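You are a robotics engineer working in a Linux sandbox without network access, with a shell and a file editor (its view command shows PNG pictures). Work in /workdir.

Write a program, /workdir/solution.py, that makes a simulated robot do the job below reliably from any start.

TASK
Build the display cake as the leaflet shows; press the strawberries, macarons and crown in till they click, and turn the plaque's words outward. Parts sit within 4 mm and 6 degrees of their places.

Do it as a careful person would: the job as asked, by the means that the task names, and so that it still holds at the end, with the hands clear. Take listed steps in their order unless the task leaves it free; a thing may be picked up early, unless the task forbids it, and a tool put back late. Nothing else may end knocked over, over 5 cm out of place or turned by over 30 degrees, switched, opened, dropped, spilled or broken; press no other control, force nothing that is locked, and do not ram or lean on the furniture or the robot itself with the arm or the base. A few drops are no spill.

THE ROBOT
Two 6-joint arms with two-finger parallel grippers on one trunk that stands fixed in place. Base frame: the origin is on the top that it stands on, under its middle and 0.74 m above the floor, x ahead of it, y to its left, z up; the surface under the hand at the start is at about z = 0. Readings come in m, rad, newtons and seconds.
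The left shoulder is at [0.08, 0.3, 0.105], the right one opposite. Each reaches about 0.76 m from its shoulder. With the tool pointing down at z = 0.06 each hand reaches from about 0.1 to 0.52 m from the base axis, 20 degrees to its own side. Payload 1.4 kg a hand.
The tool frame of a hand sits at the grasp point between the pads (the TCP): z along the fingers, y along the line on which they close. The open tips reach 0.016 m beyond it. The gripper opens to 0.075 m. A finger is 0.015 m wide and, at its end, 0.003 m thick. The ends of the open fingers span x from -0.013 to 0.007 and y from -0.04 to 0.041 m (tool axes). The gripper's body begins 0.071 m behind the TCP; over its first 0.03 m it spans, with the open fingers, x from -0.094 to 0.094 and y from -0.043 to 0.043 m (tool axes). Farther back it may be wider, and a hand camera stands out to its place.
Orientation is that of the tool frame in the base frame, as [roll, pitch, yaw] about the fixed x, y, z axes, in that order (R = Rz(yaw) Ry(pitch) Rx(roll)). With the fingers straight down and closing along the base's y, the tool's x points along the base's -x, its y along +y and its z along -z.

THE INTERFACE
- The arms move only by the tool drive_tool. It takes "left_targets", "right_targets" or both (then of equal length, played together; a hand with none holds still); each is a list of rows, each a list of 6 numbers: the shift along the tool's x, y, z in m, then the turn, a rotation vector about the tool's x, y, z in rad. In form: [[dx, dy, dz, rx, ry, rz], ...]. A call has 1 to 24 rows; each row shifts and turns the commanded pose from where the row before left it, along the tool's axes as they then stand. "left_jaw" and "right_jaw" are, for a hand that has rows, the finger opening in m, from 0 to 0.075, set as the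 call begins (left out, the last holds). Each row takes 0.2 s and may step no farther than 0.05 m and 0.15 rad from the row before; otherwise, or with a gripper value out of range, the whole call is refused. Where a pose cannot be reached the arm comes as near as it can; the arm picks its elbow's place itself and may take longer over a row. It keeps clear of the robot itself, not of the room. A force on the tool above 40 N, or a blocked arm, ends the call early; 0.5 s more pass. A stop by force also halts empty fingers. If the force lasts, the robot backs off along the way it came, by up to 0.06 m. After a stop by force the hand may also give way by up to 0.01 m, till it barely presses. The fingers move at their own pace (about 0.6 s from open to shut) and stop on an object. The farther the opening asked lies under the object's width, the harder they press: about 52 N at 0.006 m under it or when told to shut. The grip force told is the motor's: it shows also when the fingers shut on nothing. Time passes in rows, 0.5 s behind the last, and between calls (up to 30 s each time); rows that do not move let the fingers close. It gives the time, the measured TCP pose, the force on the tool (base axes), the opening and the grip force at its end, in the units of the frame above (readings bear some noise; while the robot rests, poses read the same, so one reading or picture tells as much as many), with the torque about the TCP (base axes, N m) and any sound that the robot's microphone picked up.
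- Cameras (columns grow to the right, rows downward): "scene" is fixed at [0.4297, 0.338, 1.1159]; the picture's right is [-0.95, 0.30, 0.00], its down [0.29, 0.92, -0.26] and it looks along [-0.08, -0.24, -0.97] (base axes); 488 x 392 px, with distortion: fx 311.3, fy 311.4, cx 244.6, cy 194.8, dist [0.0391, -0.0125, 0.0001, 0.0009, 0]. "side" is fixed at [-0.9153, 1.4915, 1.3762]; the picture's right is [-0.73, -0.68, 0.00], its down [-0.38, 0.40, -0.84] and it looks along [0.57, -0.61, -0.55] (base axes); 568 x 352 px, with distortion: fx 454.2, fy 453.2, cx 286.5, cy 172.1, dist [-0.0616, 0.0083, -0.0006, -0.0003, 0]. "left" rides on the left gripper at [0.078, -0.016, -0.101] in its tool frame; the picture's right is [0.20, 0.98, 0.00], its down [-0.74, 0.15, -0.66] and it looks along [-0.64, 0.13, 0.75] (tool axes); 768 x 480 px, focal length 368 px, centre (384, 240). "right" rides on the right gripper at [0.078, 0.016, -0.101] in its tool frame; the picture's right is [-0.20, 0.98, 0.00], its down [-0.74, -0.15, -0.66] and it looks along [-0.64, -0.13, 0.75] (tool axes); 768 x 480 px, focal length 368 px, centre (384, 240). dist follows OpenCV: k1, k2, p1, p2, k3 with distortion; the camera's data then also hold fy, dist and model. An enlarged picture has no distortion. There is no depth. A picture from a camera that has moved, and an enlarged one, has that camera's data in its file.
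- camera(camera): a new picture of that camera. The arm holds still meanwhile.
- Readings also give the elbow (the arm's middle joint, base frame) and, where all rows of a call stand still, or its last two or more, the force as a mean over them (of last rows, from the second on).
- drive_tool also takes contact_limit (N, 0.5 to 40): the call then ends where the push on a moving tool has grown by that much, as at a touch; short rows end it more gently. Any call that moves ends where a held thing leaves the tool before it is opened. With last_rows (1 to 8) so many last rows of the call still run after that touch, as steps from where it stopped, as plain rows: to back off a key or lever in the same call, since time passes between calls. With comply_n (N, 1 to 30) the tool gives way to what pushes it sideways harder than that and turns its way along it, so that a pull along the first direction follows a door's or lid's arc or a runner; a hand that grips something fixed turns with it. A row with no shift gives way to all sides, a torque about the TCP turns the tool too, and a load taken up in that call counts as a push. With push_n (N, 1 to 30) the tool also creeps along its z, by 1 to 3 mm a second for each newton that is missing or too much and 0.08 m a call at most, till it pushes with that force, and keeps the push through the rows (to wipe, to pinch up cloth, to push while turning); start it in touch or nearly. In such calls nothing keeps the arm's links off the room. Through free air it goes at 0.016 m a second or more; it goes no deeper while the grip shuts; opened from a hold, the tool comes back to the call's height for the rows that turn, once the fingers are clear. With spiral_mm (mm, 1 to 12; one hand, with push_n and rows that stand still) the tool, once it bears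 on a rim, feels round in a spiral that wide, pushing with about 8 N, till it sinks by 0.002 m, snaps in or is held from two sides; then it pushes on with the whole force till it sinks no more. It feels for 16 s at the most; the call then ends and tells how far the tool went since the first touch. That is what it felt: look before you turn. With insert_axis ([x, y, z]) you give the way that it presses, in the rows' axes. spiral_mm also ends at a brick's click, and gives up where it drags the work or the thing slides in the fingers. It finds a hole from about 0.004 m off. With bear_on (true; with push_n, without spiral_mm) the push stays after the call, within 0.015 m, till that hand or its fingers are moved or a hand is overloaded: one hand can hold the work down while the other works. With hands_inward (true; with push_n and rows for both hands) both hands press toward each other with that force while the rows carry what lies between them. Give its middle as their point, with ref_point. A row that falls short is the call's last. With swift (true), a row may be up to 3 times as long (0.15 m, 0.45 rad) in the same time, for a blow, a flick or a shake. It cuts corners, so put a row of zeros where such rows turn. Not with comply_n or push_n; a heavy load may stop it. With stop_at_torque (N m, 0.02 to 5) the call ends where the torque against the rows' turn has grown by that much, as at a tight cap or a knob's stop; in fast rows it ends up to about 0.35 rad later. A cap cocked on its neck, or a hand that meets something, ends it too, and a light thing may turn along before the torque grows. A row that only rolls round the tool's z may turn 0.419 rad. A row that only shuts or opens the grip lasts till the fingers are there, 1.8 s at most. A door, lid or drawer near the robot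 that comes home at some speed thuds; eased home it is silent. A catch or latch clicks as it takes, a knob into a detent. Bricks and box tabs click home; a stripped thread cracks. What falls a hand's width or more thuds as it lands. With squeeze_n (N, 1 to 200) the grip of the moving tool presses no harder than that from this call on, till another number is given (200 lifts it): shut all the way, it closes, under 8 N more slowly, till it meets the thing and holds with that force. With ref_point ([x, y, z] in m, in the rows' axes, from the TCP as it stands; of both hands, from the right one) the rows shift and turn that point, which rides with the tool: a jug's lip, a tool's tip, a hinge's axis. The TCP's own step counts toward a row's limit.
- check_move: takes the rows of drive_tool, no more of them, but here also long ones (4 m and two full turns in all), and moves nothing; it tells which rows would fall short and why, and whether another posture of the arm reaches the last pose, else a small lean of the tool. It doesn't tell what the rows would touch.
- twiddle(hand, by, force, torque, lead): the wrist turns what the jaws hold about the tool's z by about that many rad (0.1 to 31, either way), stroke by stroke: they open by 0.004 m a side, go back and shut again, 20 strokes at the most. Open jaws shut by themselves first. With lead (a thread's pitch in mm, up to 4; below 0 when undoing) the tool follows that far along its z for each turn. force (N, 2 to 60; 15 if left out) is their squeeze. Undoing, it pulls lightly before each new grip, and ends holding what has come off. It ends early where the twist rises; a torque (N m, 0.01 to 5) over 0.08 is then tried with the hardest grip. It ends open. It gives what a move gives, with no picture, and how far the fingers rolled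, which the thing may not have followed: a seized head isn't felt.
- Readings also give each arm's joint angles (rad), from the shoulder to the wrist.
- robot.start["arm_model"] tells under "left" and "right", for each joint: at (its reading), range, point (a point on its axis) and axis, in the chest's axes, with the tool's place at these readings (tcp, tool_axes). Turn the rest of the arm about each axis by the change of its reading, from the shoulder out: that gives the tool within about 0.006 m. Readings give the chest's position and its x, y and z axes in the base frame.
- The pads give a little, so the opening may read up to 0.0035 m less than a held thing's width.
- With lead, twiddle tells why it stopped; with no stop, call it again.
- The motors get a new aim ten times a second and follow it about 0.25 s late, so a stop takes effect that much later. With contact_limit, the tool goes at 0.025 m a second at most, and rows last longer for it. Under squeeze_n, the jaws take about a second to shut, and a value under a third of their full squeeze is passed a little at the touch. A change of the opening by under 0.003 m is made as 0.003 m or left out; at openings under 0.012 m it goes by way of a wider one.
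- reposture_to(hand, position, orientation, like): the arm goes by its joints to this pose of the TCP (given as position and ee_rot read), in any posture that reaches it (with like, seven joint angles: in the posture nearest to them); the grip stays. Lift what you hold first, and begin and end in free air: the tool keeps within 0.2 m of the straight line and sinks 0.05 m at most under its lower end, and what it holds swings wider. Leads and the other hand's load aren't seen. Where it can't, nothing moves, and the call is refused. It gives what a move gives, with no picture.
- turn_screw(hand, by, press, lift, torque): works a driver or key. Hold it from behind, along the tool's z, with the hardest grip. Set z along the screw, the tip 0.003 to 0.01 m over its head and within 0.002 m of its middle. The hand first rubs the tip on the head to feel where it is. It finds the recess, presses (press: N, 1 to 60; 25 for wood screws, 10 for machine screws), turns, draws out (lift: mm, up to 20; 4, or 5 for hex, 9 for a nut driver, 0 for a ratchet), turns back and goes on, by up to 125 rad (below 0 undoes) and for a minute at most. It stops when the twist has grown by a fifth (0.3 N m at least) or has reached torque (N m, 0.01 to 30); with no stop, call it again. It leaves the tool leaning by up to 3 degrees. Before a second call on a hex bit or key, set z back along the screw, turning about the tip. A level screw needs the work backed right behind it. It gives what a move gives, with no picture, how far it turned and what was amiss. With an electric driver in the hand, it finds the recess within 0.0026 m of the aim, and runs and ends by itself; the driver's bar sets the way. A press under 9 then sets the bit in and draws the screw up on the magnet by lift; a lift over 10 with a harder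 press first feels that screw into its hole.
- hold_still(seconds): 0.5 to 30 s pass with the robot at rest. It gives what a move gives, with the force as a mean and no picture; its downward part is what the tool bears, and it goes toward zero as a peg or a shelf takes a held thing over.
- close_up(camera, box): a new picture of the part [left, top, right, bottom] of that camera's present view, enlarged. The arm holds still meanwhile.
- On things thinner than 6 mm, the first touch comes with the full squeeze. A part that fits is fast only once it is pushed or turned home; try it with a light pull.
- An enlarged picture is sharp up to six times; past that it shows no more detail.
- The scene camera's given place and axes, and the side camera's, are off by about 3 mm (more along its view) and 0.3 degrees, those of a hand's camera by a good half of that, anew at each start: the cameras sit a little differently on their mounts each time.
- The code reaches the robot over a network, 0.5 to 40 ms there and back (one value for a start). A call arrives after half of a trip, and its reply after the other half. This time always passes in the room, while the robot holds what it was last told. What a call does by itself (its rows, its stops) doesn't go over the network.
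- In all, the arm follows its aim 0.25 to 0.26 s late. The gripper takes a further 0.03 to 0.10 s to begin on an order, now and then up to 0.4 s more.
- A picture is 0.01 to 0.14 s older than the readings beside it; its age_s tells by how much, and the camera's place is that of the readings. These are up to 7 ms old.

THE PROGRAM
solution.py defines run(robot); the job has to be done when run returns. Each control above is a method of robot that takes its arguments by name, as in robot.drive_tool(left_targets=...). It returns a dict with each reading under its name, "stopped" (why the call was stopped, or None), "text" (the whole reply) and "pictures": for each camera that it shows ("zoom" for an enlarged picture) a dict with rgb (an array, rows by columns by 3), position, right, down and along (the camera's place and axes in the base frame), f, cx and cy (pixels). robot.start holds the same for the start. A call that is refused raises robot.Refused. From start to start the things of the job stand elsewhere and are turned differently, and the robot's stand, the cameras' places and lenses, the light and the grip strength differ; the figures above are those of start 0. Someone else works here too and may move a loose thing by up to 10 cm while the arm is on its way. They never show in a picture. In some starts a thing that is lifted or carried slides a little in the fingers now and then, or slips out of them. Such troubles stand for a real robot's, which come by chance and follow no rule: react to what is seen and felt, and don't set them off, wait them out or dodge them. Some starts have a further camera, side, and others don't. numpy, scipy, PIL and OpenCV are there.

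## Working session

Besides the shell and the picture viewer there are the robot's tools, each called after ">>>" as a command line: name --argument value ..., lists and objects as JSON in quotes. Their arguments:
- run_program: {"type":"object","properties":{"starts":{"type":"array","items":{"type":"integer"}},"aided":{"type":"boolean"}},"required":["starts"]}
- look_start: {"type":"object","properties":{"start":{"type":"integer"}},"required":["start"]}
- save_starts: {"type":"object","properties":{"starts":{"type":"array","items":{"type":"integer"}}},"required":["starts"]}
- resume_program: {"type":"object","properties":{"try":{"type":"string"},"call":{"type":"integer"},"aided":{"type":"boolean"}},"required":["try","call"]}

Start 0 reads:
t: 0.0
left_position: [0.3968, 0.2953, 0.1255]
left_ee_rot: [-3.135, -0.005, -3.14]
left_force: [0.1, -0.1, 0.2]
left_moment: [-0.01, -0.01, 0.0]
left_grip_width: 0.0751
left_finger_force: 0.1
left_joint angles: [0.009, 0.435, 0.0, 1.293, 1.421, 1.564, 0.01]
left_elbow: [0.1909, 0.2991, 0.345]
right_position: [0.3987, -0.2956, 0.1279]
right_ee_rot: [3.136, -0.019, -3.138]
right_force: [0.1, 0.7, 1.5]
right_moment: [0.01, -0.01, 0.03]
right_grip_width: 0.0751
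right_finger_force: 0.0
right_joint angles: [0.009, 0.456, 0.0, 1.255, 1.45, 1.566, 0.007]
right_elbow: [0.1959, -0.2988, 0.3419]
chest position: [0.0001, 0.0001, 0.105]
chest axes: [[1.0, 0.0, 0.0], [0.0, 1.0, 0.0], [0.0, 0.0, 1.0]]
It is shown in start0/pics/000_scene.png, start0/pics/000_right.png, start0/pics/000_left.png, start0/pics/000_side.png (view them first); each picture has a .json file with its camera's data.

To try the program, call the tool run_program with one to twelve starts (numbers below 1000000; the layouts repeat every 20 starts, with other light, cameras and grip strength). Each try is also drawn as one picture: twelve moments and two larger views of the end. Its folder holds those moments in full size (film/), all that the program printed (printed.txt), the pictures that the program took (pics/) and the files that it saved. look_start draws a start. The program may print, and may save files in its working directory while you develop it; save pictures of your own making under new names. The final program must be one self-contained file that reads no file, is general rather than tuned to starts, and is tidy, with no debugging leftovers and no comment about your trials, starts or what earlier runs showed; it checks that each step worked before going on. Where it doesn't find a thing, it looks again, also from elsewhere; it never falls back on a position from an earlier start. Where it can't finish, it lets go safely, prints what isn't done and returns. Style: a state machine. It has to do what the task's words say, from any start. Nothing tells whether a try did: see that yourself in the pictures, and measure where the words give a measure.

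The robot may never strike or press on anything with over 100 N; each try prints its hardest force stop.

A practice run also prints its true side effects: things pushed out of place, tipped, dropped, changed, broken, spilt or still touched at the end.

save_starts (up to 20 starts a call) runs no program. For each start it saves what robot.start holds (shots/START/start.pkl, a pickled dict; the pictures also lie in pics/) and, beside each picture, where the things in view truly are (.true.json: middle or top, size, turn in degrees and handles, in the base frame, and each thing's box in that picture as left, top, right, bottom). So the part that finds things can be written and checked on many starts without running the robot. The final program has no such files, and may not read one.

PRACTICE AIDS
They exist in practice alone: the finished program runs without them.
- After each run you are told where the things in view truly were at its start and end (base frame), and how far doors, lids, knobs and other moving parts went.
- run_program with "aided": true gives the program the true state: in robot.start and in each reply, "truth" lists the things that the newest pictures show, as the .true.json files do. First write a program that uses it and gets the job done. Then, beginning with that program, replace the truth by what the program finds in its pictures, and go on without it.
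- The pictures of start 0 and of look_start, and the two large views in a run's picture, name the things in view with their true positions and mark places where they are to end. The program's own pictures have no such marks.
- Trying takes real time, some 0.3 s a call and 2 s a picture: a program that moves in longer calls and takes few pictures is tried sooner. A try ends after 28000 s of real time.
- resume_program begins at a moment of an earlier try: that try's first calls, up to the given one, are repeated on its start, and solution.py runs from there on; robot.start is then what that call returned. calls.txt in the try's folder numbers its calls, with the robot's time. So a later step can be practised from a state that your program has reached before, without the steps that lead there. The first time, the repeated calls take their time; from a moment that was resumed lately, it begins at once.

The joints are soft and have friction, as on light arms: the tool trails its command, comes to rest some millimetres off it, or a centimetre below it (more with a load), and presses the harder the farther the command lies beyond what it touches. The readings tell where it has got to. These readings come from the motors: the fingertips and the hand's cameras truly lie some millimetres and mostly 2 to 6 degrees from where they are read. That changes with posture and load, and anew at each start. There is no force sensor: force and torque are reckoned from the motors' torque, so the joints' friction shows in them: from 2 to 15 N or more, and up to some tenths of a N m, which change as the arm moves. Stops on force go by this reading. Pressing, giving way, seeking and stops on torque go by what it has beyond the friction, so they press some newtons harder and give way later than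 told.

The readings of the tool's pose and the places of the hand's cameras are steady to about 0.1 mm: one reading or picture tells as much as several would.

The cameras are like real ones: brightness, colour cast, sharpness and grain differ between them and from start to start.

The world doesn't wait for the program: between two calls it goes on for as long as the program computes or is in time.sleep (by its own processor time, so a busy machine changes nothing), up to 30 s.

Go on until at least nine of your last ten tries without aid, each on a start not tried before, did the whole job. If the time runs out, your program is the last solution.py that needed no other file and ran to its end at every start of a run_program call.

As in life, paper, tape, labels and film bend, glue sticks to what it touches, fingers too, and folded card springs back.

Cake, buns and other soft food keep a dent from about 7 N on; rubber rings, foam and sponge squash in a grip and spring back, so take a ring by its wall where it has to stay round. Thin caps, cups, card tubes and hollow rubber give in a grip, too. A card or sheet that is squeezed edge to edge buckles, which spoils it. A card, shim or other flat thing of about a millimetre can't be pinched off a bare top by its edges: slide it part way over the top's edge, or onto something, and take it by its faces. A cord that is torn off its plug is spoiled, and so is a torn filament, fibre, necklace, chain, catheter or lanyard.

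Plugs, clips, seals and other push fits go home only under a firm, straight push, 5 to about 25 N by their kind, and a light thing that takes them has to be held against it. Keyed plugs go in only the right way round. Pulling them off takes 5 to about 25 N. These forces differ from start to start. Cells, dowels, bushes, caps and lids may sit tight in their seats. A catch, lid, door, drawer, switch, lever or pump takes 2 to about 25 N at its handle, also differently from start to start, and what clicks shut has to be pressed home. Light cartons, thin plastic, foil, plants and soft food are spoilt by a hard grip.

```bash
cd /workdir; ls -laR . | head -50; cat start0/pics/*.json; nproc; free -g; python3 -c "import cv2, scipy, numpy; print(cv2.__version__, scipy.__version__, numpy.__version__)"
```

```text
.:
total 16
drwxr-xr-x  4 agent agent 4096 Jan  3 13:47 .
drwxr-xr-x 22 root  root  4096 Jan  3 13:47 ..
drwxr-xr-x  2 agent agent 4096 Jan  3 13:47 pics
drwxr-xr-x  3 agent agent 4096 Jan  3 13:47 start0

./pics:
total 8
drwxr-xr-x 2 agent agent 4096 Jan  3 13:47 .
drwxr-xr-x 4 agent agent 4096 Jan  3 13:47 ..

./start0:
total 12
drwxr-xr-x 3 agent agent 4096 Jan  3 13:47 .
drwxr-xr-x 4 agent agent 4096 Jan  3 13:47 ..
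drwxr-xr-x 2 agent agent 4096 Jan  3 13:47 pics

./start0/pics:
total 1572
drwxr-xr-x 2 agent agent   4096 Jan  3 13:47 .
drwxr-xr-x 3 agent agent   4096 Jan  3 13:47 ..
-rw-r--r-- 1 agent agent    195 Jan  1  1970 000_left.json
-rw-r--r-- 1 agent agent 406789 Jan  1  1970 000_left.png
-rw-r--r-- 1 agent agent    193 Jan  1  1970 000_right.json
-rw-r--r-- 1 agent agent 532309 Jan  1  1970 000_right.png
-rw-r--r-- 1 agent agent    273 Jan  1  1970 000_scene.json
-rw-r--r-- 1 agent agent 309703 Jan  1  1970 000_scene.png
-rw-r--r-- 1 agent agent    278 Jan  1  1970 000_side.json
-rw-r--r-- 1 agent agent 330446 Jan  1  1970 000_side.png
{"position": [0.3193, 0.28, 0.2281], "right": [-0.2055, 0.9787, -0.0051], "down": [0.7414, 0.159, 0.652], "along": [0.6388, 0.1302, -0.7582], "f": 368.5, "cx": 384.0, "cy": 240.0, "age_s": 0.039}{"position": [0.323, -0.2798, 0.231], "right": [0.1989, 0.98, 0.0023], "down": [0.7507, -0.1539, 0.6425], "along": [0.63, -0.126, -0.7663], "f": 368.5, "cx": 384.0, "cy": 240.0, "age_s": 0.028}{"position": [0.4297, 0.338, 1.1159], "right": [-0.9542, 0.299, 0.0], "down": [0.289, 0.9223, -0.2567], "along": [-0.0768, -0.2449, -0.9665], "f": 311.3, "cx": 244.6, "cy": 194.8, "fy": 311.4, "dist": [0.0391, -0.0125, 0.0001, 0.0009, 0], "model": "radial", "age_s": 0.055}{"position": [-0.9153, 1.4915, 1.3762], "right": [-0.731, -0.6823, 0.0], "down": [-0.375, 0.4018, -0.8355], "along": [0.5701, -0.6108, -0.5496], "f": 454.2, "cx": 286.5, "cy": 172.1, "fy": 453.2, "dist": [-0.0616, 0.0083, -0.0006, -0.0003, 0], "model": "radial", "age_s": 0.072}2
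               total        used        free      shared  buff/cache   available
Mem:               3           0           3           0           0           3
Swap:              0           0           0
4.12.0 1.16.1 2.3.5
```

View /workdir/start0/pics/000_scene.png

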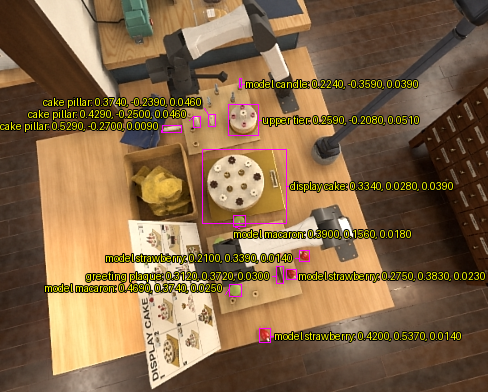

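View /workdir/start0/pics/000_right.png

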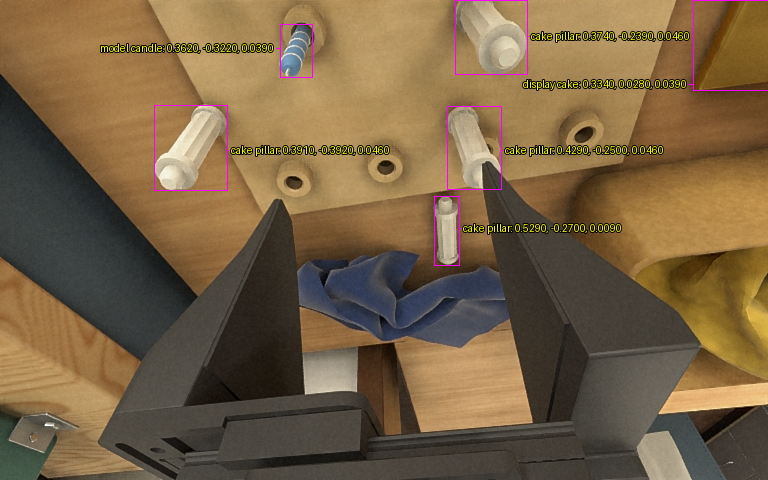

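View /workdir/start0/pics/000_left.png

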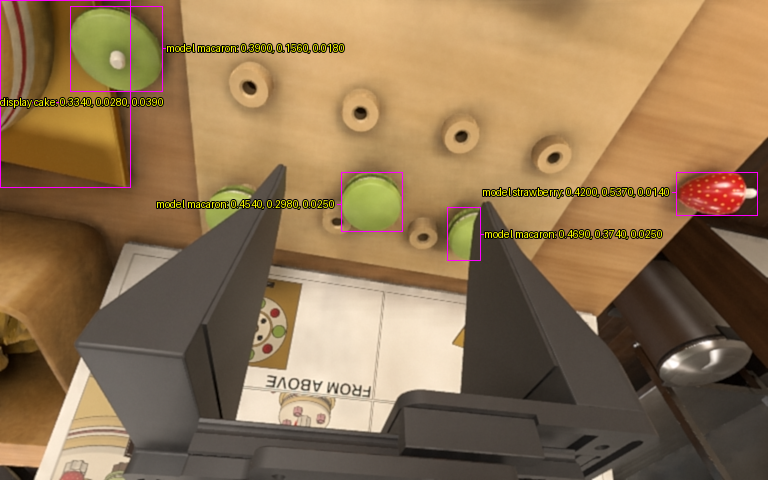

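View /workdir/start0/pics/000_side.png

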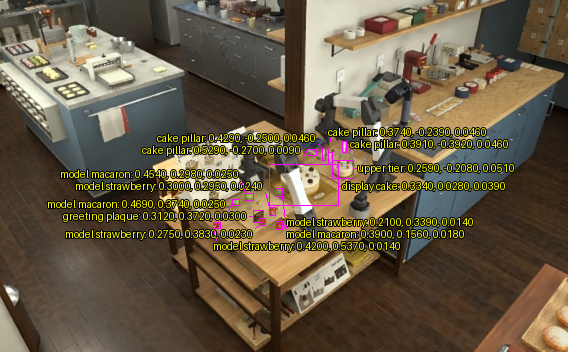

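>>> save_starts --starts '[0,1,2,3,4,5,6,7,8,9,10,11,12,13,14,15,16,17,18,19]'

```text
shots/0: start.pkl, pics/000_scene.true.json, pics/000_right.true.json, pics/000_left.true.json, pics/000_side.true.json
shots/1: start.pkl, pics/000_scene.true.json, pics/000_right.true.json, pics/000_left.true.json, pics/000_side.true.json
shots/2: start.pkl, pics/000_scene.true.json, pics/000_right.true.json, pics/000_left.true.json, pics/000_side.true.json
shots/3: start.pkl, pics/000_scene.true.json, pics/000_right.true.json, pics/000_left.true.json, pics/000_side.true.json
shots/4: start.pkl, pics/000_scene.true.json, pics/000_right.true.json, pics/000_left.true.json, pics/000_side.true.json
shots/5: start.pkl, pics/000_scene.true.json, pics/000_right.true.json, pics/000_left.true.json, pics/000_side.true.json
shots/6: start.pkl, pics/000_scene.true.json, pics/000_right.true.json, pics/000_left.true.json, pics/000_side.true.json
shots/7: start.pkl, pics/000_scene.true.json, pics/000_right.true.json, pics/000_left.true.json, pics/000_side.true.json
shots/8: start.pkl, pics/000_scene.true.json, pics/000_right.true.json, pics/000_left.true.json, pics/000_side.true.json
shots/9: start.pkl, pics/000_scene.true.json, pics/000_right.true.json, pics/000_left.true.json, pics/000_side.true.json
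shots/10: start.pkl, pics/000_scene.true.json, pics/000_right.true.json, pics/000_left.true.json, pics/000_side.true.json
shots/11: start.pkl, pics/000_scene.true.json, pics/000_right.true.json, pics/000_left.true.json, pics/000_side.true.json
shots/12: start.pkl, pics/000_scene.true.json, pics/000_right.true.json, pics/000_left.true.json, pics/000_side.true.json
shots/13: start.pkl, pics/000_scene.true.json, pics/000_right.true.json, pics/000_left.true.json, pics/000_side.true.json
shots/14: start.pkl, pics/000_scene.true.json, pics/000_right.true.json, pics/000_left.true.json, pics/000_side.true.json
shots/15: start.pkl, pics/000_scene.true.json, pics/000_right.true.json, pics/000_left.true.json, pics/000_side.true.json
shots/16: start.pkl, pics/000_scene.true.json, pics/000_right.true.json, pics/000_left.true.json, pics/000_side.true.json
shots/17: start.pkl, pics/000_scene.true.json, pics/000_right.true.json, pics/000_left.true.json, pics/000_side.true.json
shots/18: start.pkl, pics/000_scene.true.json, pics/000_right.true.json, pics/000_left.true.json, pics/000_side.true.json
shots/19: start.pkl, pics/000_scene.true.json, pics/000_right.true.json, pics/000_left.true.json, pics/000_side.true.json
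```

```bash
cd /workdir; ls shots/0 shots/0/pics; cat shots/0/pics/000_scene.true.json; echo; python3 -c "
import pickle
d=pickle.load(open('shots/0/start.pkl','rb'))
for k,v in d.items():
    if k=='pictures':
        for c,p in v.items(): print(c,{a:(b if a!='rgb' else b.shape) for a,b in p.items()})
    else: print(k,':',v)
"
```

```text
shots/0:
pics
start.pkl

shots/0/pics:
000_left.json
000_left.png
000_left.true.json
000_right.json
000_right.png
000_right.true.json
000_scene.json
000_scene.png
000_scene.true.json
000_side.json
000_side.png
000_side.true.json
{"time_s": 0.0, "things": [{"name": "display cake", "centre": [0.334, 0.028, 0.039], "size": [0.24, 0.27, 0.078], "yaw": -97.0, "tilt": 0, "foot_top_z": [0.0, 0.078], "box": [202, 149, 286, 223]}, {"name": "cake pillar", "centre": [0.529, -0.27, 0.009], "size": [0.018, 0.018, 0.071], "yaw": 85.0, "tilt": 90, "foot_top_z": [-0.002, 0.02], "box": [162, 125, 181, 132]}, {"name": "cake pillar", "centre": [0.429, -0.25, 0.046], "size": [0.018, 0.018, 0.071], "yaw": -112.0, "tilt": 0, "foot_top_z": [0.01, 0.081], "box": [193, 116, 200, 127]}, {"name": "cake pillar", "centre": [0.391, -0.392, 0.046], "size": [0.018, 0.018, 0.071], "yaw": 78.0, "tilt": 0, "foot_top_z": [0.01, 0.081]}, {"name": "cake pillar", "centre": [0.374, -0.239, 0.046], "size": [0.018, 0.018, 0.071], "yaw": -36.0, "tilt": 0, "foot_top_z": [0.01, 0.081], "box": [208, 114, 215, 126]}, {"name": "upper tier", "centre": [0.259, -0.208, 0.051], "size": [0.112, 0.112, 0.081], "yaw": -57.0, "tilt": 0, "foot_top_z": [0.01, 0.091], "box": [228, 104, 258, 135]}, {"name": "model candle", "centre": [0.362, -0.322, 0.039], "size": [0.008, 0.008, 0.057], "yaw": -94.0, "tilt": 0, "foot_top_z": [0.01, 0.067]}, {"name": "model candle", "centre": [0.224, -0.359,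 0.039], "size": [0.008, 0.008, 0.057], "yaw": -94.0, "tilt": 0, "foot_top_z": [0.01, 0.067], "box": [239, 78, 241, 87]}, {"name": "greeting plaque", "centre": [0.312, 0.372, 0.03], "size": [0.056, 0.006, 0.04], "yaw": -94.0, "tilt": 0, "foot_top_z": [0.01, 0.05], "box": [276, 266, 283, 283]}, {"name": "model strawberry", "centre": [0.275, 0.383, 0.023], "size": [0.03, 0.03, 0.043], "yaw": -105.0, "tilt": 106, "foot_top_z": [0.0, 0.047], "box": [286, 269, 296, 279]}, {"name": "model macaron", "centre": [0.469, 0.374, 0.025], "size": [0.038, 0.038, 0.03], "yaw": -84.0, "tilt": 0, "foot_top_z": [0.01, 0.041], "box": [229, 284, 241, 296]}, {"name": "model strawberry", "centre": [0.21, 0.339, 0.014], "size": [0.03, 0.03, 0.043], "yaw": -156.0, "tilt": 107, "foot_top_z": [-0.013, 0.04], "box": [299, 250, 309, 261]}, {"name": "model macaron", "centre": [0.39, 0.156, 0.018], "size": [0.038, 0.038, 0.03], "yaw": -130.0, "tilt": 156, "foot_top_z": [-0.006, 0.043], "box": [233, 215, 245, 226]}, {"name": "model strawberry", "centre": [0.3, 0.295, 0.024], "size": [0.03, 0.03, 0.043], "yaw": -151.0, "tilt": 107, "foot_top_z": [-0.003, 0.05]}, {"name": "model macaron", "centre": [0.454, 0.298, 0.025], "size": [0.038, 0.038, 0.03], "yaw": 102.0, "tilt": 0, "foot_top_z": [0.01, 0.041]}, {"name": "model strawberry", "centre": [0.42, 0.537, 0.014], "size": [0.03, 0.03, 0.043], "yaw": 9.0, "tilt": 107, "foot_top_z": [-0.013, 0.04], "box": [259, 328, 270, 342]}]}
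stopped : None
text : t: 0.0
left_position: [0.3968, 0.2953, 0.1255]
left_ee_rot: [-3.135, -0.005, -3.14]
left_force: [0.1, -0.1, 0.2]
left_moment: [-0.01, -0.01, 0.0]
left_grip_width: 0.0751
left_finger_force: 0.1
left_joint angles: [0.009, 0.435, 0.0, 1.293, 1.421, 1.564, 0.01]
left_elbow: [0.1909, 0.2991, 0.345]
right_position: [0.3987, -0.2956, 0.1279]
right_ee_rot: [3.136, -0.019, -3.138]
right_force: [0.1, 0.7, 1.5]
right_moment: [0.01, -0.01, 0.03]
right_grip_width: 0.0751
right_finger_force: 0.0
right_joint angles: [0.009, 0.456, 0.0, 1.255, 1.45, 1.566, 0.007]
right_elbow: [0.1959, -0.2988, 0.3419]
chest position: [0.0001, 0.0001, 0.105]
chest axes: [[1.0, 0.0, 0.0], [0.0, 1.0, 0.0], [0.0, 0.0, 1.0]]
t : 0.0
left_position : [0.3968, 0.2953, 0.1255]
left_ee_rot : [-3.135, -0.005, -3.14]
left_force : [0.1, -0.1, 0.2]
left_moment : [-0.01, -0.01, 0.0]
left_grip_width : 0.0751
left_finger_force : 0.1
left_joint angles : [0.009, 0.435, 0.0, 1.293, 1.421, 1.564, 0.01]
left_elbow : [0.1909, 0.2991, 0.345]
right_position : [0.3987, -0.2956, 0.1279]
right_ee_rot : [3.136, -0.019, -3.138]
right_force : [0.1, 0.7, 1.5]
right_moment : [0.01, -0.01, 0.03]
right_grip_width : 0.0751
right_finger_force : 0.0
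right_joint angles : [0.009, 0.456, 0.0, 1.255, 1.45, 1.566, 0.007]
right_elbow : [0.1959, -0.2988, 0.3419]
chest position : [0.0001, 0.0001, 0.105]
chest axes : [[1.0, 0.0, 0.0], [0.0, 1.0, 0.0], [0.0, 0.0, 1.0]]
scene {'position': array([0.4297, 0.338 , 1.1159]), 'right': array([-0.9542,  0.299 ,  0.    ]), 'down': array([ 0.289 ,  0.9223, -0.2567]), 'along': array([-0.0768, -0.2449, -0.9665]), 'f': 311.3, 'cx': 244.6, 'cy': 194.8, 'fy': 311.4, 'dist': array([ 0.0391, -0.0125,  0.0001,  0.0009,  0.    ]), 'model': 'radial', 'age_s': 0.055, 'rgb': (392, 488, 3)}
right {'position': array([ 0.323 , -0.2798,  0.231 ]), 'right': array([0.1989, 0.98  , 0.0023]), 'down': array([ 0.7507, -0.1539,  0.6425]), 'along': array([ 0.63  , -0.126 , -0.7663]), 'f': 368.5, 'cx': 384.0, 'cy': 240.0, 'age_s': 0.028, 'rgb': (480, 768, 3)}
left {'position': array([0.3193, 0.28  , 0.2281]), 'right': array([-0.2055,  0.9787, -0.0051]), 'down': array([0.7414, 0.159 , 0.652 ]), 'along': array([ 0.6388,  0.1302, -0.7582]), 'f': 368.5, 'cx': 384.0, 'cy': 240.0, 'age_s': 0.039, 'rgb': (480, 768, 3)}
side {'position': array([-0.9153,  1.4915,  1.3762]), 'right': array([-0.731 , -0.6823,  0.    ]), 'down': array([-0.375 ,  0.4018, -0.8355]), 'along': array([ 0.5701, -0.6108, -0.5496]), 'f': 454.2, 'cx': 286.5, 'cy': 172.1, 'fy': 453.2, 'dist': array([-0.0616,  0.0083, -0.0006, -0.0003,  0.    ]), 'model': 'radial', 'age_s': 0.072, 'rgb': (352, 568, 3)}
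arm_model : {'left': {'at': [0.00908, 0.43424, 0.0, 1.29277, 1.42035, 1.56416, 0.01065], 'range': [[-2.58309, 3.01942], [-1.53589, 2.05949], [0.0, 0.0], [0.03491, 3.05433], [-1.53589, 1.53589], [0.03491, 3.10669], [-2.05949, 2.05949]], 'point': [[0.06, 0.3, -0.0409], [0.08, 0.2998, 0.0], [0.08, 0.2998, 0.0], [0.1911, 0.2988, 0.2395], [0.4424, 0.2965, 0.2607], [0.4815, 0.2962, 0.1864], [0.4418, 0.2963, 0.1514]], 'axis': [[0.0, 0.0, -1.0], [0.009, 1.0, 0.0], [0.0, 0.0, 0.0], [0.009, 1.0, 0.0], [0.009, 1.0, 0.0], [0.9999, -0.009, -0.0058], [0.0058, 0.0066, 1.0]], 'slides': [False, False, False, False, False, False, False], 'tcp': [0.397, 0.2954, 0.0206], 'tool_axes': [[-1.0, -0.0016, 0.0058], [-0.0016, 1.0, -0.0066], [-0.0058, -0.0066, -1.0]]}, 'right': {'at': [0.00925, 0.45588, 0.0, 1.25437, 1.44985, 1.56469, 0.00663], 'range': [[-2.58309, 3.01942], [-1.53589, 2.05949], [0.0, 0.0], [0.03491, 3.05433], [-1.53589, 1.53589], [0.03491, 3.10669], [-2.05949, 2.05949]], 'point': [[0.06, -0.3, -0.0409], [0.08, -0.2998, 0.0], [0.08, -0.2998, 0.0], [0.1962, -0.2987, 0.2371], [0.4472, -0.2964, 0.2624], [0.4853, -0.2961, 0.1877], [0.4452, -0.2962, 0.1531]], 'axis': [[0.0, 0.0, 1.0], [-0.0092, 1.0, 0.0], [0.0, 0.0, 0.0], [-0.0092, 1.0, 0.0], [-0.0092, 1.0, 0.0], [-0.9998, -0.0092, 0.0185], [-0.0186, 0.0059, -0.9998]], 'slides': [False, False, False, False, False, False, False], 'tcp': [0.3987, -0.2956, 0.023], 'tool_axes': [[-0.9998, -0.0026, 0.0186], [-0.0025, 1.0, 0.0059], [-0.0186, 0.0059, -0.9998]]}}
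```

```bash
cd /workdir; mkdir -p dev view; cat > dev/mont.py <<'E'
import sys,cv2,numpy as np
def mont(files,cols,scale,out,labels=None):
    ims=[cv2.imread(f) if isinstance(f,str) else f for f in files]
    ims=[cv2.resize(i,None,fx=scale,fy=scale,interpolation=cv2.INTER_CUBIC if scale>1 else cv2.INTER_AREA) for i in ims]
    h=max(i.shape[0] for i in ims);w=max(i.shape[1] for i in ims)
    rows=(len(ims)+cols-1)//cols
    M=np.zeros((rows*h,cols*w,3),np.uint8)
    for k,i in enumerate(ims):
        r,c=divmod(k,cols);M[r*h:r*h+i.shape[0],c*w:c*w+i.shape[1]]=i
        t=labels[k] if labels else str(k)
        cv2.putText(M,t,(c*w+3,r*h+14),0,0.5,(0,0,0),3);cv2.putText(M,t,(c*w+3,r*h+14),0,0.5,(0,255,255),1)
    cv2.imwrite(out,M)
if __name__=='__main__':
    import os
    fs=sys.argv[4:]
    mont(fs,int(sys.argv[2]),float(sys.argv[3]),sys.argv[1],[os.path.basename(f)[:-4] for f in fs])
E
python3 -c "
import sys;sys.path.insert(0,'dev')
from mont import mont
mont([f'shots/{i}/pics/000_scene.png' for i in range(12)],4,1,'view/a.png')
mont([f'shots/{i}/pics/000_scene.png' for i in range(12,20)],4,1,'view/b.png',[str(i) for i in range(12,20)])
"
for i in $(seq 0 19); do ls shots/$i/pics | grep png | tr '\n' ' '; python3 -c "
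import json;d=json.load(open('shots/$i/pics/000_scene.json'));print(d['position'],d['along'],d['f'],d['cx'],d['cy'])"; done
```

```text
000_left.png 000_right.png 000_scene.png 000_side.png [0.4297, 0.338, 1.1159] [-0.0768, -0.2449, -0.9665] 311.3 244.6 194.8
000_left.png 000_right.png 000_scene.png 000_side.png [-0.0222, 0.2083, 1.135] [0.3194, -0.1856, -0.9293] 370.9 244.6 194.8
000_left.png 000_right.png 000_scene.png 000_side.png [-0.0671, 0.4829, 1.4327] [0.2388, -0.2429, -0.9402] 523.4 244.6 194.8
000_left.png 000_right.png 000_scene.png 000_side.png [0.1987, -0.2849, 1.4735] [0.1093, 0.1797, -0.9776] 422.2 244.6 194.8
000_left.png 000_right.png 000_scene.png 000_side.png [0.2466, -0.0406, 1.161] [-0.0177, 0.1246, -0.9921] 320.7 244.6 194.8
000_left.png 000_right.png 000_scene.png 000_side.png [0.0718, 0.2312, 1.133] [0.2479, -0.2014, -0.9476] 369.4 244.6 194.8
000_left.png 000_right.png 000_scene.png 000_side.png [0.0457, -0.333, 1.1073] [0.2301, 0.1898, -0.9545] 370.3 244.6 194.8
000_left.png 000_right.png 000_scene.png 000_side.png [0.6059, -0.4258, 1.4095] [-0.1922, 0.2398, -0.9516] 523.4 244.6 194.8
000_left.png 000_right.png 000_scene.png 000_side.png [0.3452, -0.2036, 1.5158] [0.0022, 0.023, -0.9997] 520.4 244.6 194.8
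000_left.png 000_right.png 000_scene.png 000_side.png [-0.3973, -0.5999, 0.71] [0.6767, 0.4738, -0.5635] 523.4 244.6 194.8
000_left.png 000_right.png 000_scene.png 000_side.png [-0.1338, 0.2792, 1.4522] [0.3365, -0.163, -0.9275] 518.5 244.6 194.8
000_left.png 000_right.png 000_scene.png 000_side.png [0.2776, -0.4369, 1.4517] [-0.0248, 0.3083, -0.951] 460.9 244.6 194.8
000_left.png 000_right.png 000_scene.png 000_side.png [0.3923, -0.2159, 1.5477] [-0.0757, 0.1067, -0.9914] 419.8 244.6 194.8
000_left.png 000_right.png 000_scene.png 000_side.png [0.4805, -0.3688, 1.09] [-0.2084, 0.1916, -0.9591] 376.7 244.6 194.8
000_left.png 000_right.png 000_scene.png 000_side.png [0.1313, -0.3432, 1.1426] [0.1513, 0.1672, -0.9742] 392.8 244.6 194.8
000_left.png 000_right.png 000_scene.png 000_side.png [0.2042, 0.2017, 1.1566] [0.0572, -0.1202, -0.9911] 359.9 244.6 194.8
000_left.png 000_right.png 000_scene.png 000_side.png [0.2289, -0.4134, 1.4038] [0.0808, 0.3328, -0.9395] 438.1 244.6 194.8
000_left.png 000_right.png 000_scene.png 000_side.png [0.12, -0.6093, 1.4323] [0.0991, 0.3266, -0.9399] 515.8 244.6 194.8
000_left.png 000_right.png 000_scene.png 000_side.png [0.5668, -0.4139, 1.4696] [-0.176, 0.2411, -0.9544] 427.3 244.6 194.8
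000_left.png 000_right.png 000_scene.png 000_side.png [0.3947, -0.392, 1.1076] [-0.1145, 0.2554, -0.96] 376.5 244.6 194.8
```

View /workdir/view/a.png

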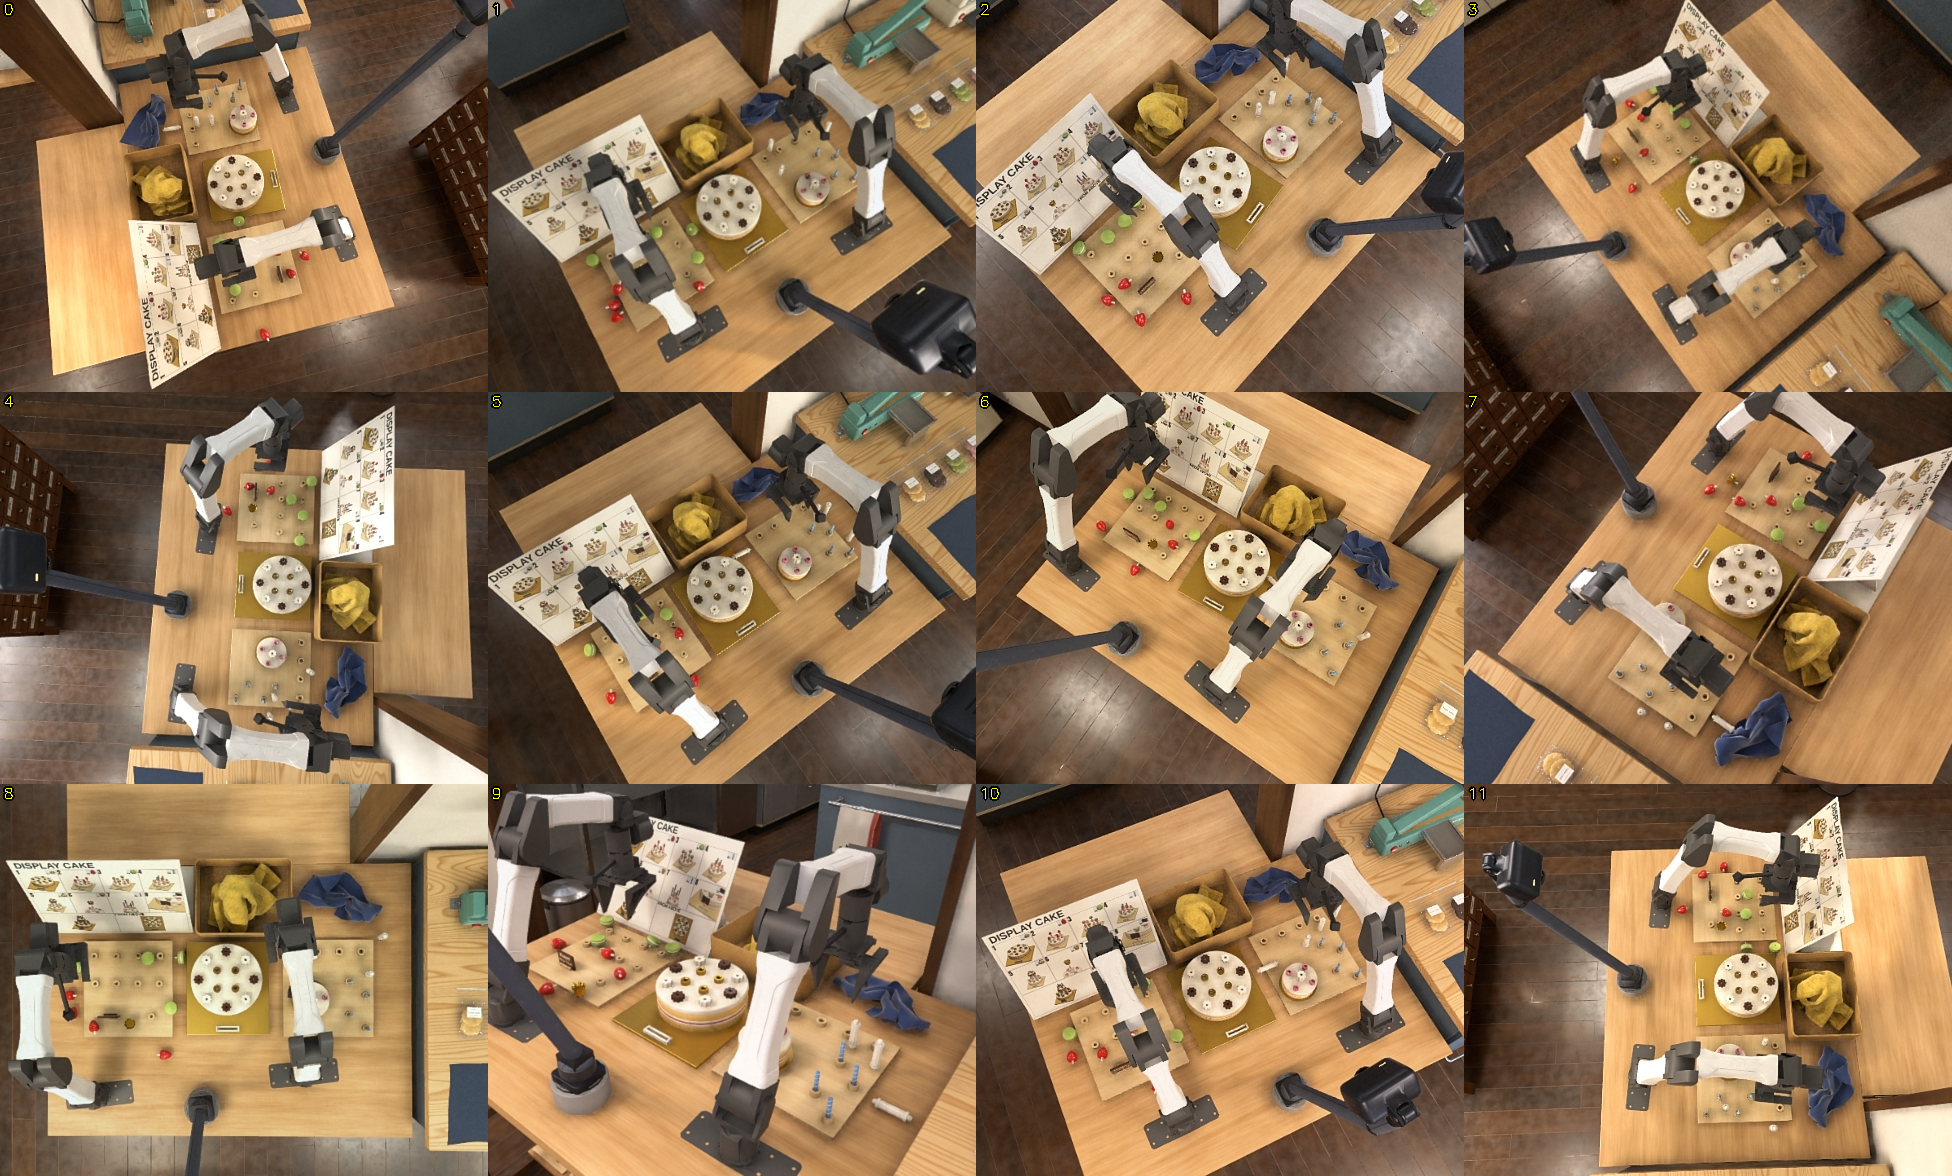

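View /workdir/view/b.png

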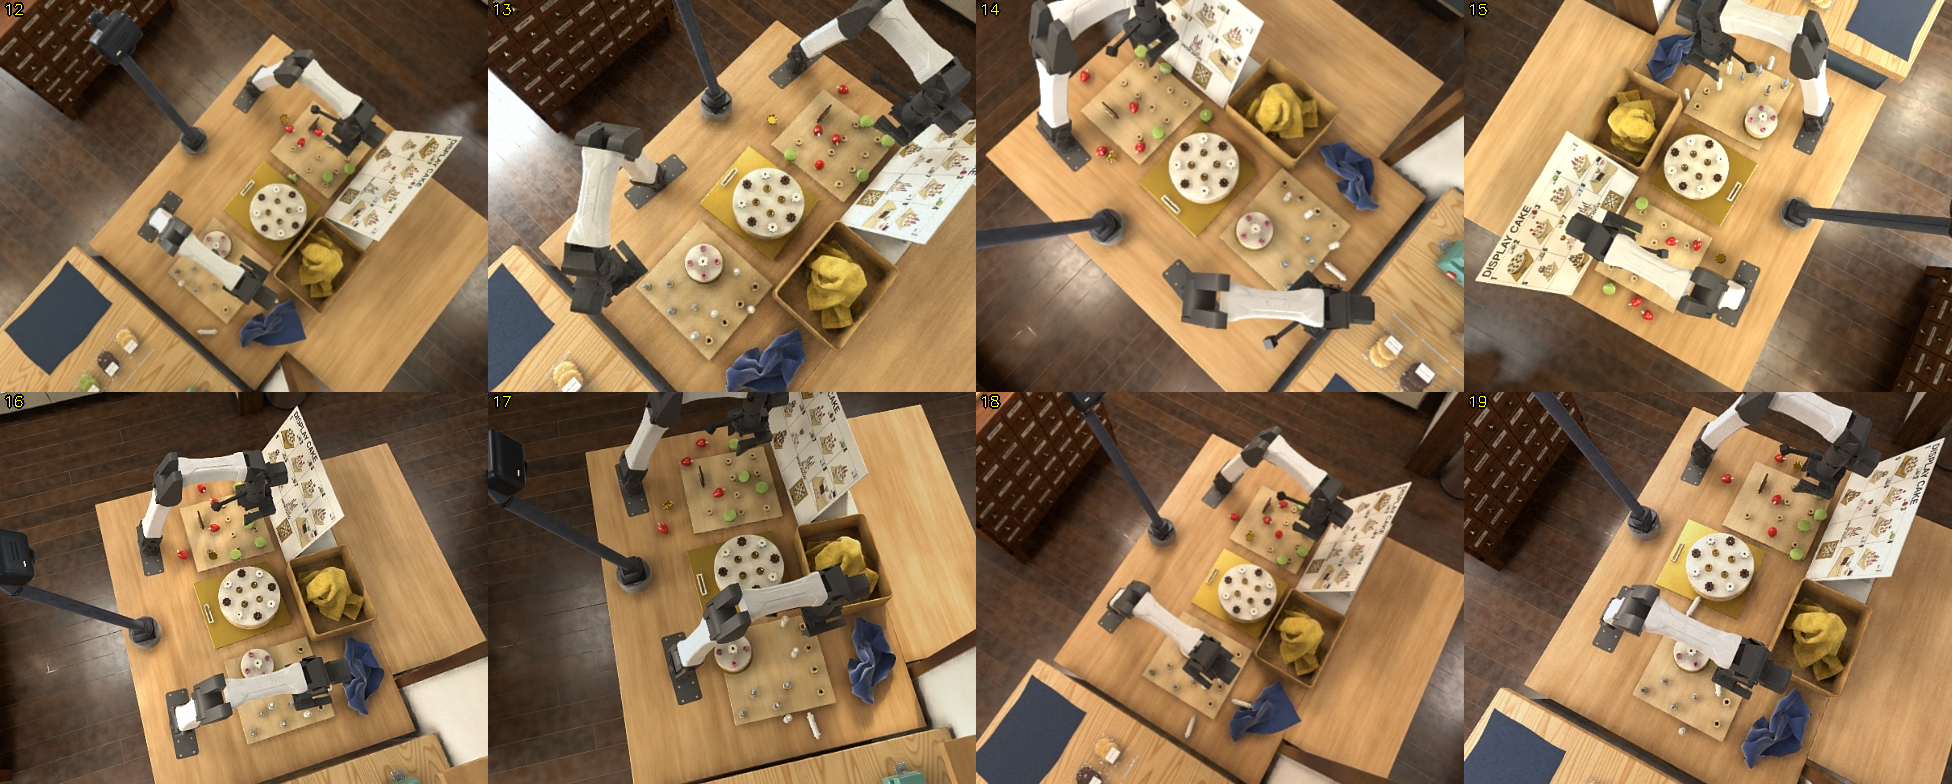

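```bash
cd /workdir; cat > solution.py <<'E'
def run(robot):
    for box in ([0,70,110,155],[95,70,205,155],[0,65,200,160],[195,150,285,260],[80,150,180,260],[290,150,400,260]):
        r=robot.close_up(camera="scene",box=box)
        print({k:(v if k!='rgb' else v.shape) for k,v in r['pictures']['zoom'].items()})
    print(r['text'])
    print(r.keys())
    print(r.get('truth'))
E
python3 - <<'E'
import json,glob
for i in range(20):
    th={}
    for f in glob.glob(f'shots/{i}/pics/*.true.json'):
        for t in json.load(open(f))['things']:
            th[(t['name'],tuple(t['centre']))]=t
    print('--',i,len(th))
    if i<4:
      for k in sorted(th): t=th[k];print('  ',t['name'],t['centre'],t['size'],t['yaw'],t['tilt'],{a:b for a,b in t.items() if a not in('name','centre','size','yaw','tilt','box','foot_top_z')})
E
```

```text
-- 0 16
   cake pillar [0.374, -0.239, 0.046] [0.018, 0.018, 0.071] -36.0 0 {}
   cake pillar [0.391, -0.392, 0.046] [0.018, 0.018, 0.071] 78.0 0 {}
   cake pillar [0.429, -0.25, 0.046] [0.018, 0.018, 0.071] -112.0 0 {}
   cake pillar [0.529, -0.27, 0.009] [0.018, 0.018, 0.071] 85.0 90 {}
   display cake [0.334, 0.028, 0.039] [0.24, 0.27, 0.078] -97.0 0 {}
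   greeting plaque [0.312, 0.372, 0.03] [0.056, 0.006, 0.04] -94.0 0 {}
   model candle [0.224, -0.359, 0.039] [0.008, 0.008, 0.057] -94.0 0 {}
   model candle [0.362, -0.322, 0.039] [0.008, 0.008, 0.057] -94.0 0 {}
   model macaron [0.39, 0.156, 0.018] [0.038, 0.038, 0.03] -130.0 156 {}
   model macaron [0.454, 0.298, 0.025] [0.038, 0.038, 0.03] 102.0 0 {}
   model macaron [0.469, 0.374, 0.025] [0.038, 0.038, 0.03] -84.0 0 {}
   model strawberry [0.21, 0.339, 0.014] [0.03, 0.03, 0.043] -156.0 107 {}
   model strawberry [0.275, 0.383, 0.023] [0.03, 0.03, 0.043] -105.0 106 {}
   model strawberry [0.3, 0.295, 0.024] [0.03, 0.03, 0.043] -151.0 107 {}
   model strawberry [0.42, 0.537, 0.014] [0.03, 0.03, 0.043] 9.0 107 {}
   upper tier [0.259, -0.208, 0.051] [0.112, 0.112, 0.081] -57.0 0 {}
-- 1 16
   cake pillar [0.351, -0.18, 0.046] [0.018, 0.018, 0.071] 119.0 0 {}
   cake pillar [0.41, -0.407, 0.036] [0.018, 0.018, 0.071] -113.0 0 {}
   cake pillar [0.446, -0.2, 0.046] [0.018, 0.018, 0.071] -43.0 0 {}
   cake pillar [0.521, -0.374, 0.012] [0.018, 0.018, 0.071] 112.0 83 {}
   display cake [0.303, 0.026, 0.039] [0.24, 0.27, 0.078] -86.0 0 {}
   greeting plaque [0.207, 0.358, 0.03] [0.056, 0.006, 0.04] -86.0 0 {}
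   model candle [0.217, -0.378, 0.039] [0.008, 0.008, 0.057] -86.0 0 {}
   model candle [0.254, -0.328, 0.039] [0.008, 0.008, 0.057] -86.0 0 {}
   model candle [0.312, -0.372, 0.039] [0.008, 0.008, 0.057] -86.0 0 {}
   model candle [0.349, -0.323, 0.039] [0.008, 0.008, 0.057] -86.0 0 {}
   model macaron [0.238, 0.189, 0.025] [0.038, 0.038, 0.03] -23.0 0 {}
   model macaron [0.392, 0.465, 0.015] [0.038, 0.038, 0.03] -173.0 0 {}
   model strawberry [0.208, 0.466, 0.014] [0.03, 0.03, 0.043] 31.0 107 {}
   model strawberry [0.243, 0.465, 0.013] [0.03, 0.03, 0.043] -138.0 106 {}
   model strawberry [0.277, 0.431, 0.024] [0.03, 0.03, 0.043] 148.0 107 {}
   upper tier [0.248, -0.232, 0.051] [0.112, 0.112, 0.081] 42.0 0 {}
-- 2 16
   cake pillar [0.283, -0.291, 0.046] [0.018, 0.018, 0.071] -34.0 0 {}
   cake pillar [0.396, -0.213, 0.046] [0.018, 0.018, 0.071] 99.0 0 {}
   cake pillar [0.398, -0.155, 0.046] [0.018, 0.018, 0.071] -10.0 0 {}
   cake pillar [0.45, -0.335, 0.036] [0.018, 0.018, 0.071] 12.0 0 {}
   display cake [0.303, 0.096, 0.039] [0.24, 0.27, 0.078] -82.0 0 {}
   greeting plaque [0.253, 0.438, 0.03] [0.056, 0.006, 0.04] -90.0 0 {}
   model candle [0.223, -0.297, 0.039] [0.008, 0.008, 0.057] -90.0 0 {}
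   model candle [0.263, -0.25, 0.039] [0.008, 0.008, 0.057] -90.0 0 {}
   model candle [0.318, -0.296, 0.039] [0.008, 0.008, 0.057] -90.0 0 {}
   model candle [0.358, -0.249, 0.039] [0.008, 0.008, 0.057] -90.0 0 {}
   model macaron [0.428, 0.422, 0.027] [0.038, 0.038, 0.03] -90.0 0 {}
   model macaron [0.459, 0.495, 0.023] [0.038, 0.038, 0.03] -23.0 38 {}
   model strawberry [0.204, 0.508, 0.023] [0.03, 0.03, 0.043] 112.0 106 {}
   model strawberry [0.299, 0.474, 0.023] [0.03, 0.03, 0.043] 31.0 106 {}
   model strawberry [0.302, 0.536, 0.013] [0.03, 0.03, 0.043] -23.0 106 {}
   upper tier [0.277, -0.118, 0.051] [0.112, 0.112, 0.081] -84.0 0 {}
-- 3 16
   cake pillar [0.399, -0.382, 0.046] [0.018, 0.018, 0.071] 124.0 0 {}
   cake pillar [0.484, -0.413, 0.046] [0.018, 0.018, 0.071] 9.0 0 {}
   cake pillar [0.485, -0.357, 0.046] [0.018, 0.018, 0.071] 79.0 0 {}
   cake pillar [0.53, -0.272, 0.046] [0.018, 0.018, 0.071] 62.0 0 {}
   display cake [0.368, -0.019, 0.039] [0.24, 0.27, 0.078] -83.0 0 {}
   greeting plaque [0.248, 0.312, 0.03] [0.056, 0.006, 0.04] -83.0 0 {}
   model candle [0.301, -0.425, 0.039] [0.008, 0.008, 0.057] -83.0 0 {}
   model candle [0.335, -0.373, 0.039] [0.008, 0.008, 0.057] -83.0 0 {}
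   model candle [0.395, -0.413, 0.039] [0.008, 0.008, 0.057] -83.0 0 {}
   model candle [0.429, -0.362, 0.039] [0.008, 0.008, 0.057] -83.0 0 {}
   model macaron [0.405, 0.429, 0.013] [0.038, 0.038, 0.03] -30.0 38 {}
   model macaron [0.424, 0.315, 0.027] [0.038, 0.038, 0.03] -83.0 0 {}
   model strawberry [0.153, 0.148, 0.013] [0.03, 0.03, 0.043] 163.0 106 {}
   model strawberry [0.25, 0.237, 0.024] [0.03, 0.03, 0.043] -52.0 107 {}
   model strawberry [0.308, 0.358, 0.024] [0.03, 0.03, 0.043] 38.0 107 {}
   upper tier [0.357, -0.267, 0.051] [0.112, 0.112, 0.081] -83.0 0 {}
-- 4 16
-- 5 16
-- 6 16
-- 7 16
-- 8 16
-- 9 16
-- 10 16
-- 11 16
-- 12 16
-- 13 16
-- 14 16
-- 15 16
-- 16 16
-- 17 16
-- 18 16
-- 19 16
```

>>> run_program --starts '[8]' --aided true

```text
start 8: the program ran to its end; ended at 0 s after 6 calls; force stops 0; side effects: none; picture: runs/002_start8/film.png
truly, at the start (base frame, m): display cake middle [0.328, -0.108, 0.039], turned -96.0 degrees; cake pillar middle [0.483, -0.324, 0.009], turned -89.0 degrees; cake pillar middle [0.393, -0.36, 0.046], turned 71.0 degrees; cake pillar middle [0.326, -0.51, 0.046], turned 83.0 degrees; cake pillar middle [0.426, -0.559, 0.036], turned 98.0 degrees; upper tier middle [0.271, -0.341, 0.051], turned -129.0 degrees; model candle middle [0.311, -0.456, 0.039], turned -96.0 degrees; model candle middle [0.267, -0.498, 0.039], turned -96.0 degrees; model candle middle [0.217, -0.446, 0.039], turned -96.0 degrees; model candle middle [0.172, -0.488, 0.039], turned -96.0 degrees; greeting plaque middle [0.285, 0.239, 0.03], turned -96.0 degrees; model strawberry middle [0.259, 0.287, 0.024], turned 26.0 degrees; model macaron middle [0.438, 0.316, 0.013], turned -48.0 degrees; model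 strawberry middle [0.303, 0.349, 0.014], turned 1.0 degrees; model macaron middle [0.432, 0.019, 0.018], turned 176.0 degrees; model strawberry middle [0.358, 0.351, 0.013], turned 41.0 degrees
truly, at the end (base frame, m): display cake middle [0.328, -0.108, 0.039], turned -96.0 degrees; cake pillar middle [0.483, -0.324, 0.009], turned -89.0 degrees; cake pillar middle [0.393, -0.36, 0.046], turned 71.0 degrees; cake pillar middle [0.326, -0.51, 0.046], turned 83.0 degrees; cake pillar middle [0.426, -0.559, 0.036], turned 98.0 degrees; upper tier middle [0.271, -0.341, 0.051], turned -129.0 degrees; model candle middle [0.311, -0.456, 0.039], turned -96.0 degrees; model candle middle [0.267, -0.498, 0.039], turned -96.0 degrees; model candle middle [0.217, -0.446, 0.039], turned -96.0 degrees; model candle middle [0.172, -0.488, 0.039], turned -96.0 degrees; greeting plaque middle [0.285, 0.239, 0.03], turned -96.0 degrees; model strawberry middle [0.259, 0.287, 0.024], turned 26.0 degrees; model macaron middle [0.438, 0.316, 0.013], turned -48.0 degrees; model strawberry middle [0.303, 0.349, 0.014], turned 1.0 degrees; model macaron middle [0.432, 0.019, 0.018], turned 176.0 degrees; model strawberry middle [0.358, 0.351, 0.013], turned 41.0 degrees
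': 0.132, 'rgb': (392, 488, 3)}
3.57 times; it has an f, cx and cy of its own
dict_keys(['stopped', 'text', '3.57 times; it has an f, cx and cy of its own', 'truth', 'pictures'])
[{'name': 'display cake', 'centre': [0.328, -0.108, 0.039], 'size': [0.24, 0.27, 0.078], 'yaw': -96.0, 'tilt': 0, 'foot_top_z': [0.0, 0.078]}, {'name': 'cake pillar', 'centre': [0.483, -0.324, 0.009], 'size': [0.018, 0.018, 0.071], 'yaw': -89.0, 'tilt': 90, 'foot_top_z': [-0.002, 0.02]}, {'name': 'cake pillar', 'centre': [0.393, -0.36, 0.046], 'size': [0.018, 0.018, 0.071], 'yaw': 71.0, 'tilt': 0, 'foot_top_z': [0.01, 0.081]}, {'name': 'cake pillar', 'centre': [0.326, -0.51, 0.046], 'size': [0.018, 0.018, 0.071], 'yaw': 83.0, 'tilt': 0, 'foot_top_z': [0.01, 0.081]}, {'name': 'cake pillar', 'centre': [0.426, -0.559, 0.036], 'size': [0.018, 0.018, 0.071], 'yaw': 98.0, 'tilt': 0, 'foot_top_z': [0.0, 0.071]}, {'name': 'upper tier', 'centre': [0.271, -0.341, 0.051], 'size': [0.112, 0.112, 0.081], 'yaw': -129.0, 'tilt': 0, 'foot_top_z': [0.01, 0.091]}, {'name': 'model candle', 'centre': [0.311, -0.456, 0.039], 'size': [0.008, 0.008, 0.057], 'yaw': -96.0, 'tilt': 0, 'foot_top_z': [0.01, 0.067]}, {'name': 'model candle', 'centre': [0.267, -0.498, 0.039], 'size': [0.008, 0.008, 0.057], 'yaw': -96.0, 'tilt': 0, 'foot_top_z': [0.01, 0.067]}, {'name': 'model candle', 'centre': [0.217, -0.446, 0.039], 'size': [0.008, 0.008, 0.057], 'yaw': -96.0, 'tilt': 0, 'foot_top_z': [0.01, 0.067]}, {'name': 'model candle', 'centre': [0.172, -0.488, 0.039], 'size': [0.008, 0.008, 0.057], 'yaw': -96.0, 'tilt': 0, 'foot_top_z': [0.01, 0.067]}, {'name': 'greeting plaque', 'centre': [0.285, 0.239, 0.03], 'size': [0.056, 0.006, 0.04], 'yaw': -96.0, 'tilt': 0, 'foot_top_z': [0.01, 0.05]}, {'name': 'model strawberry', 'centre':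 [0.259, 0.287, 0.024], 'size': [0.03, 0.03, 0.043], 'yaw': 26.0, 'tilt': 107, 'foot_top_z': [0.002, 0.045]}, {'name': 'model macaron', 'centre': [0.438, 0.316, 0.013], 'size': [0.038, 0.038, 0.03], 'yaw': -48.0, 'tilt': 38, 'foot_top_z': [-0.015, 0.042]}, {'name': 'model strawberry', 'centre': [0.303, 0.349, 0.014], 'size': [0.03, 0.03, 0.043], 'yaw': 1.0, 'tilt': 107, 'foot_top_z': [-0.008, 0.035]}, {'name': 'model macaron', 'centre': [0.432, 0.019, 0.018], 'size': [0.038, 0.038, 0.03], 'yaw': 176.0, 'tilt': 90, 'foot_top_z': [-0.005, 0.042]}, {'name': 'model strawberry', 'centre': [0.358, 0.351, 0.013], 'size': [0.03, 0.03, 0.043], 'yaw': 41.0, 'tilt': 106, 'foot_top_z': [-0.01, 0.037]}]
```

```bash
cd /workdir; ls runs/002_start8 runs/002_start8/pics; cat runs/002_start8/calls.txt; python3 dev/mont.py view/a.png 3 1.3 runs/002_start8/pics/*zoom*.png
```

```text
runs/002_start8:
calls.txt
film
film.png
pics
printed.txt
solution.py

runs/002_start8/pics:
000_left.json
000_left.png
000_right.json
000_right.png
000_scene.json
000_scene.png
000_side.json
000_side.png
001_zoom.json
001_zoom.png
002_zoom.json
002_zoom.png
003_zoom.json
003_zoom.png
004_zoom.json
004_zoom.png
005_zoom.json
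005_zoom.png
006_zoom.json
006_zoom.png
1 0.1 s close_up
2 0.1 s close_up
3 0.1 s close_up
4 0.1 s close_up
5 0.1 s close_up
6 0.1 s close_up
```

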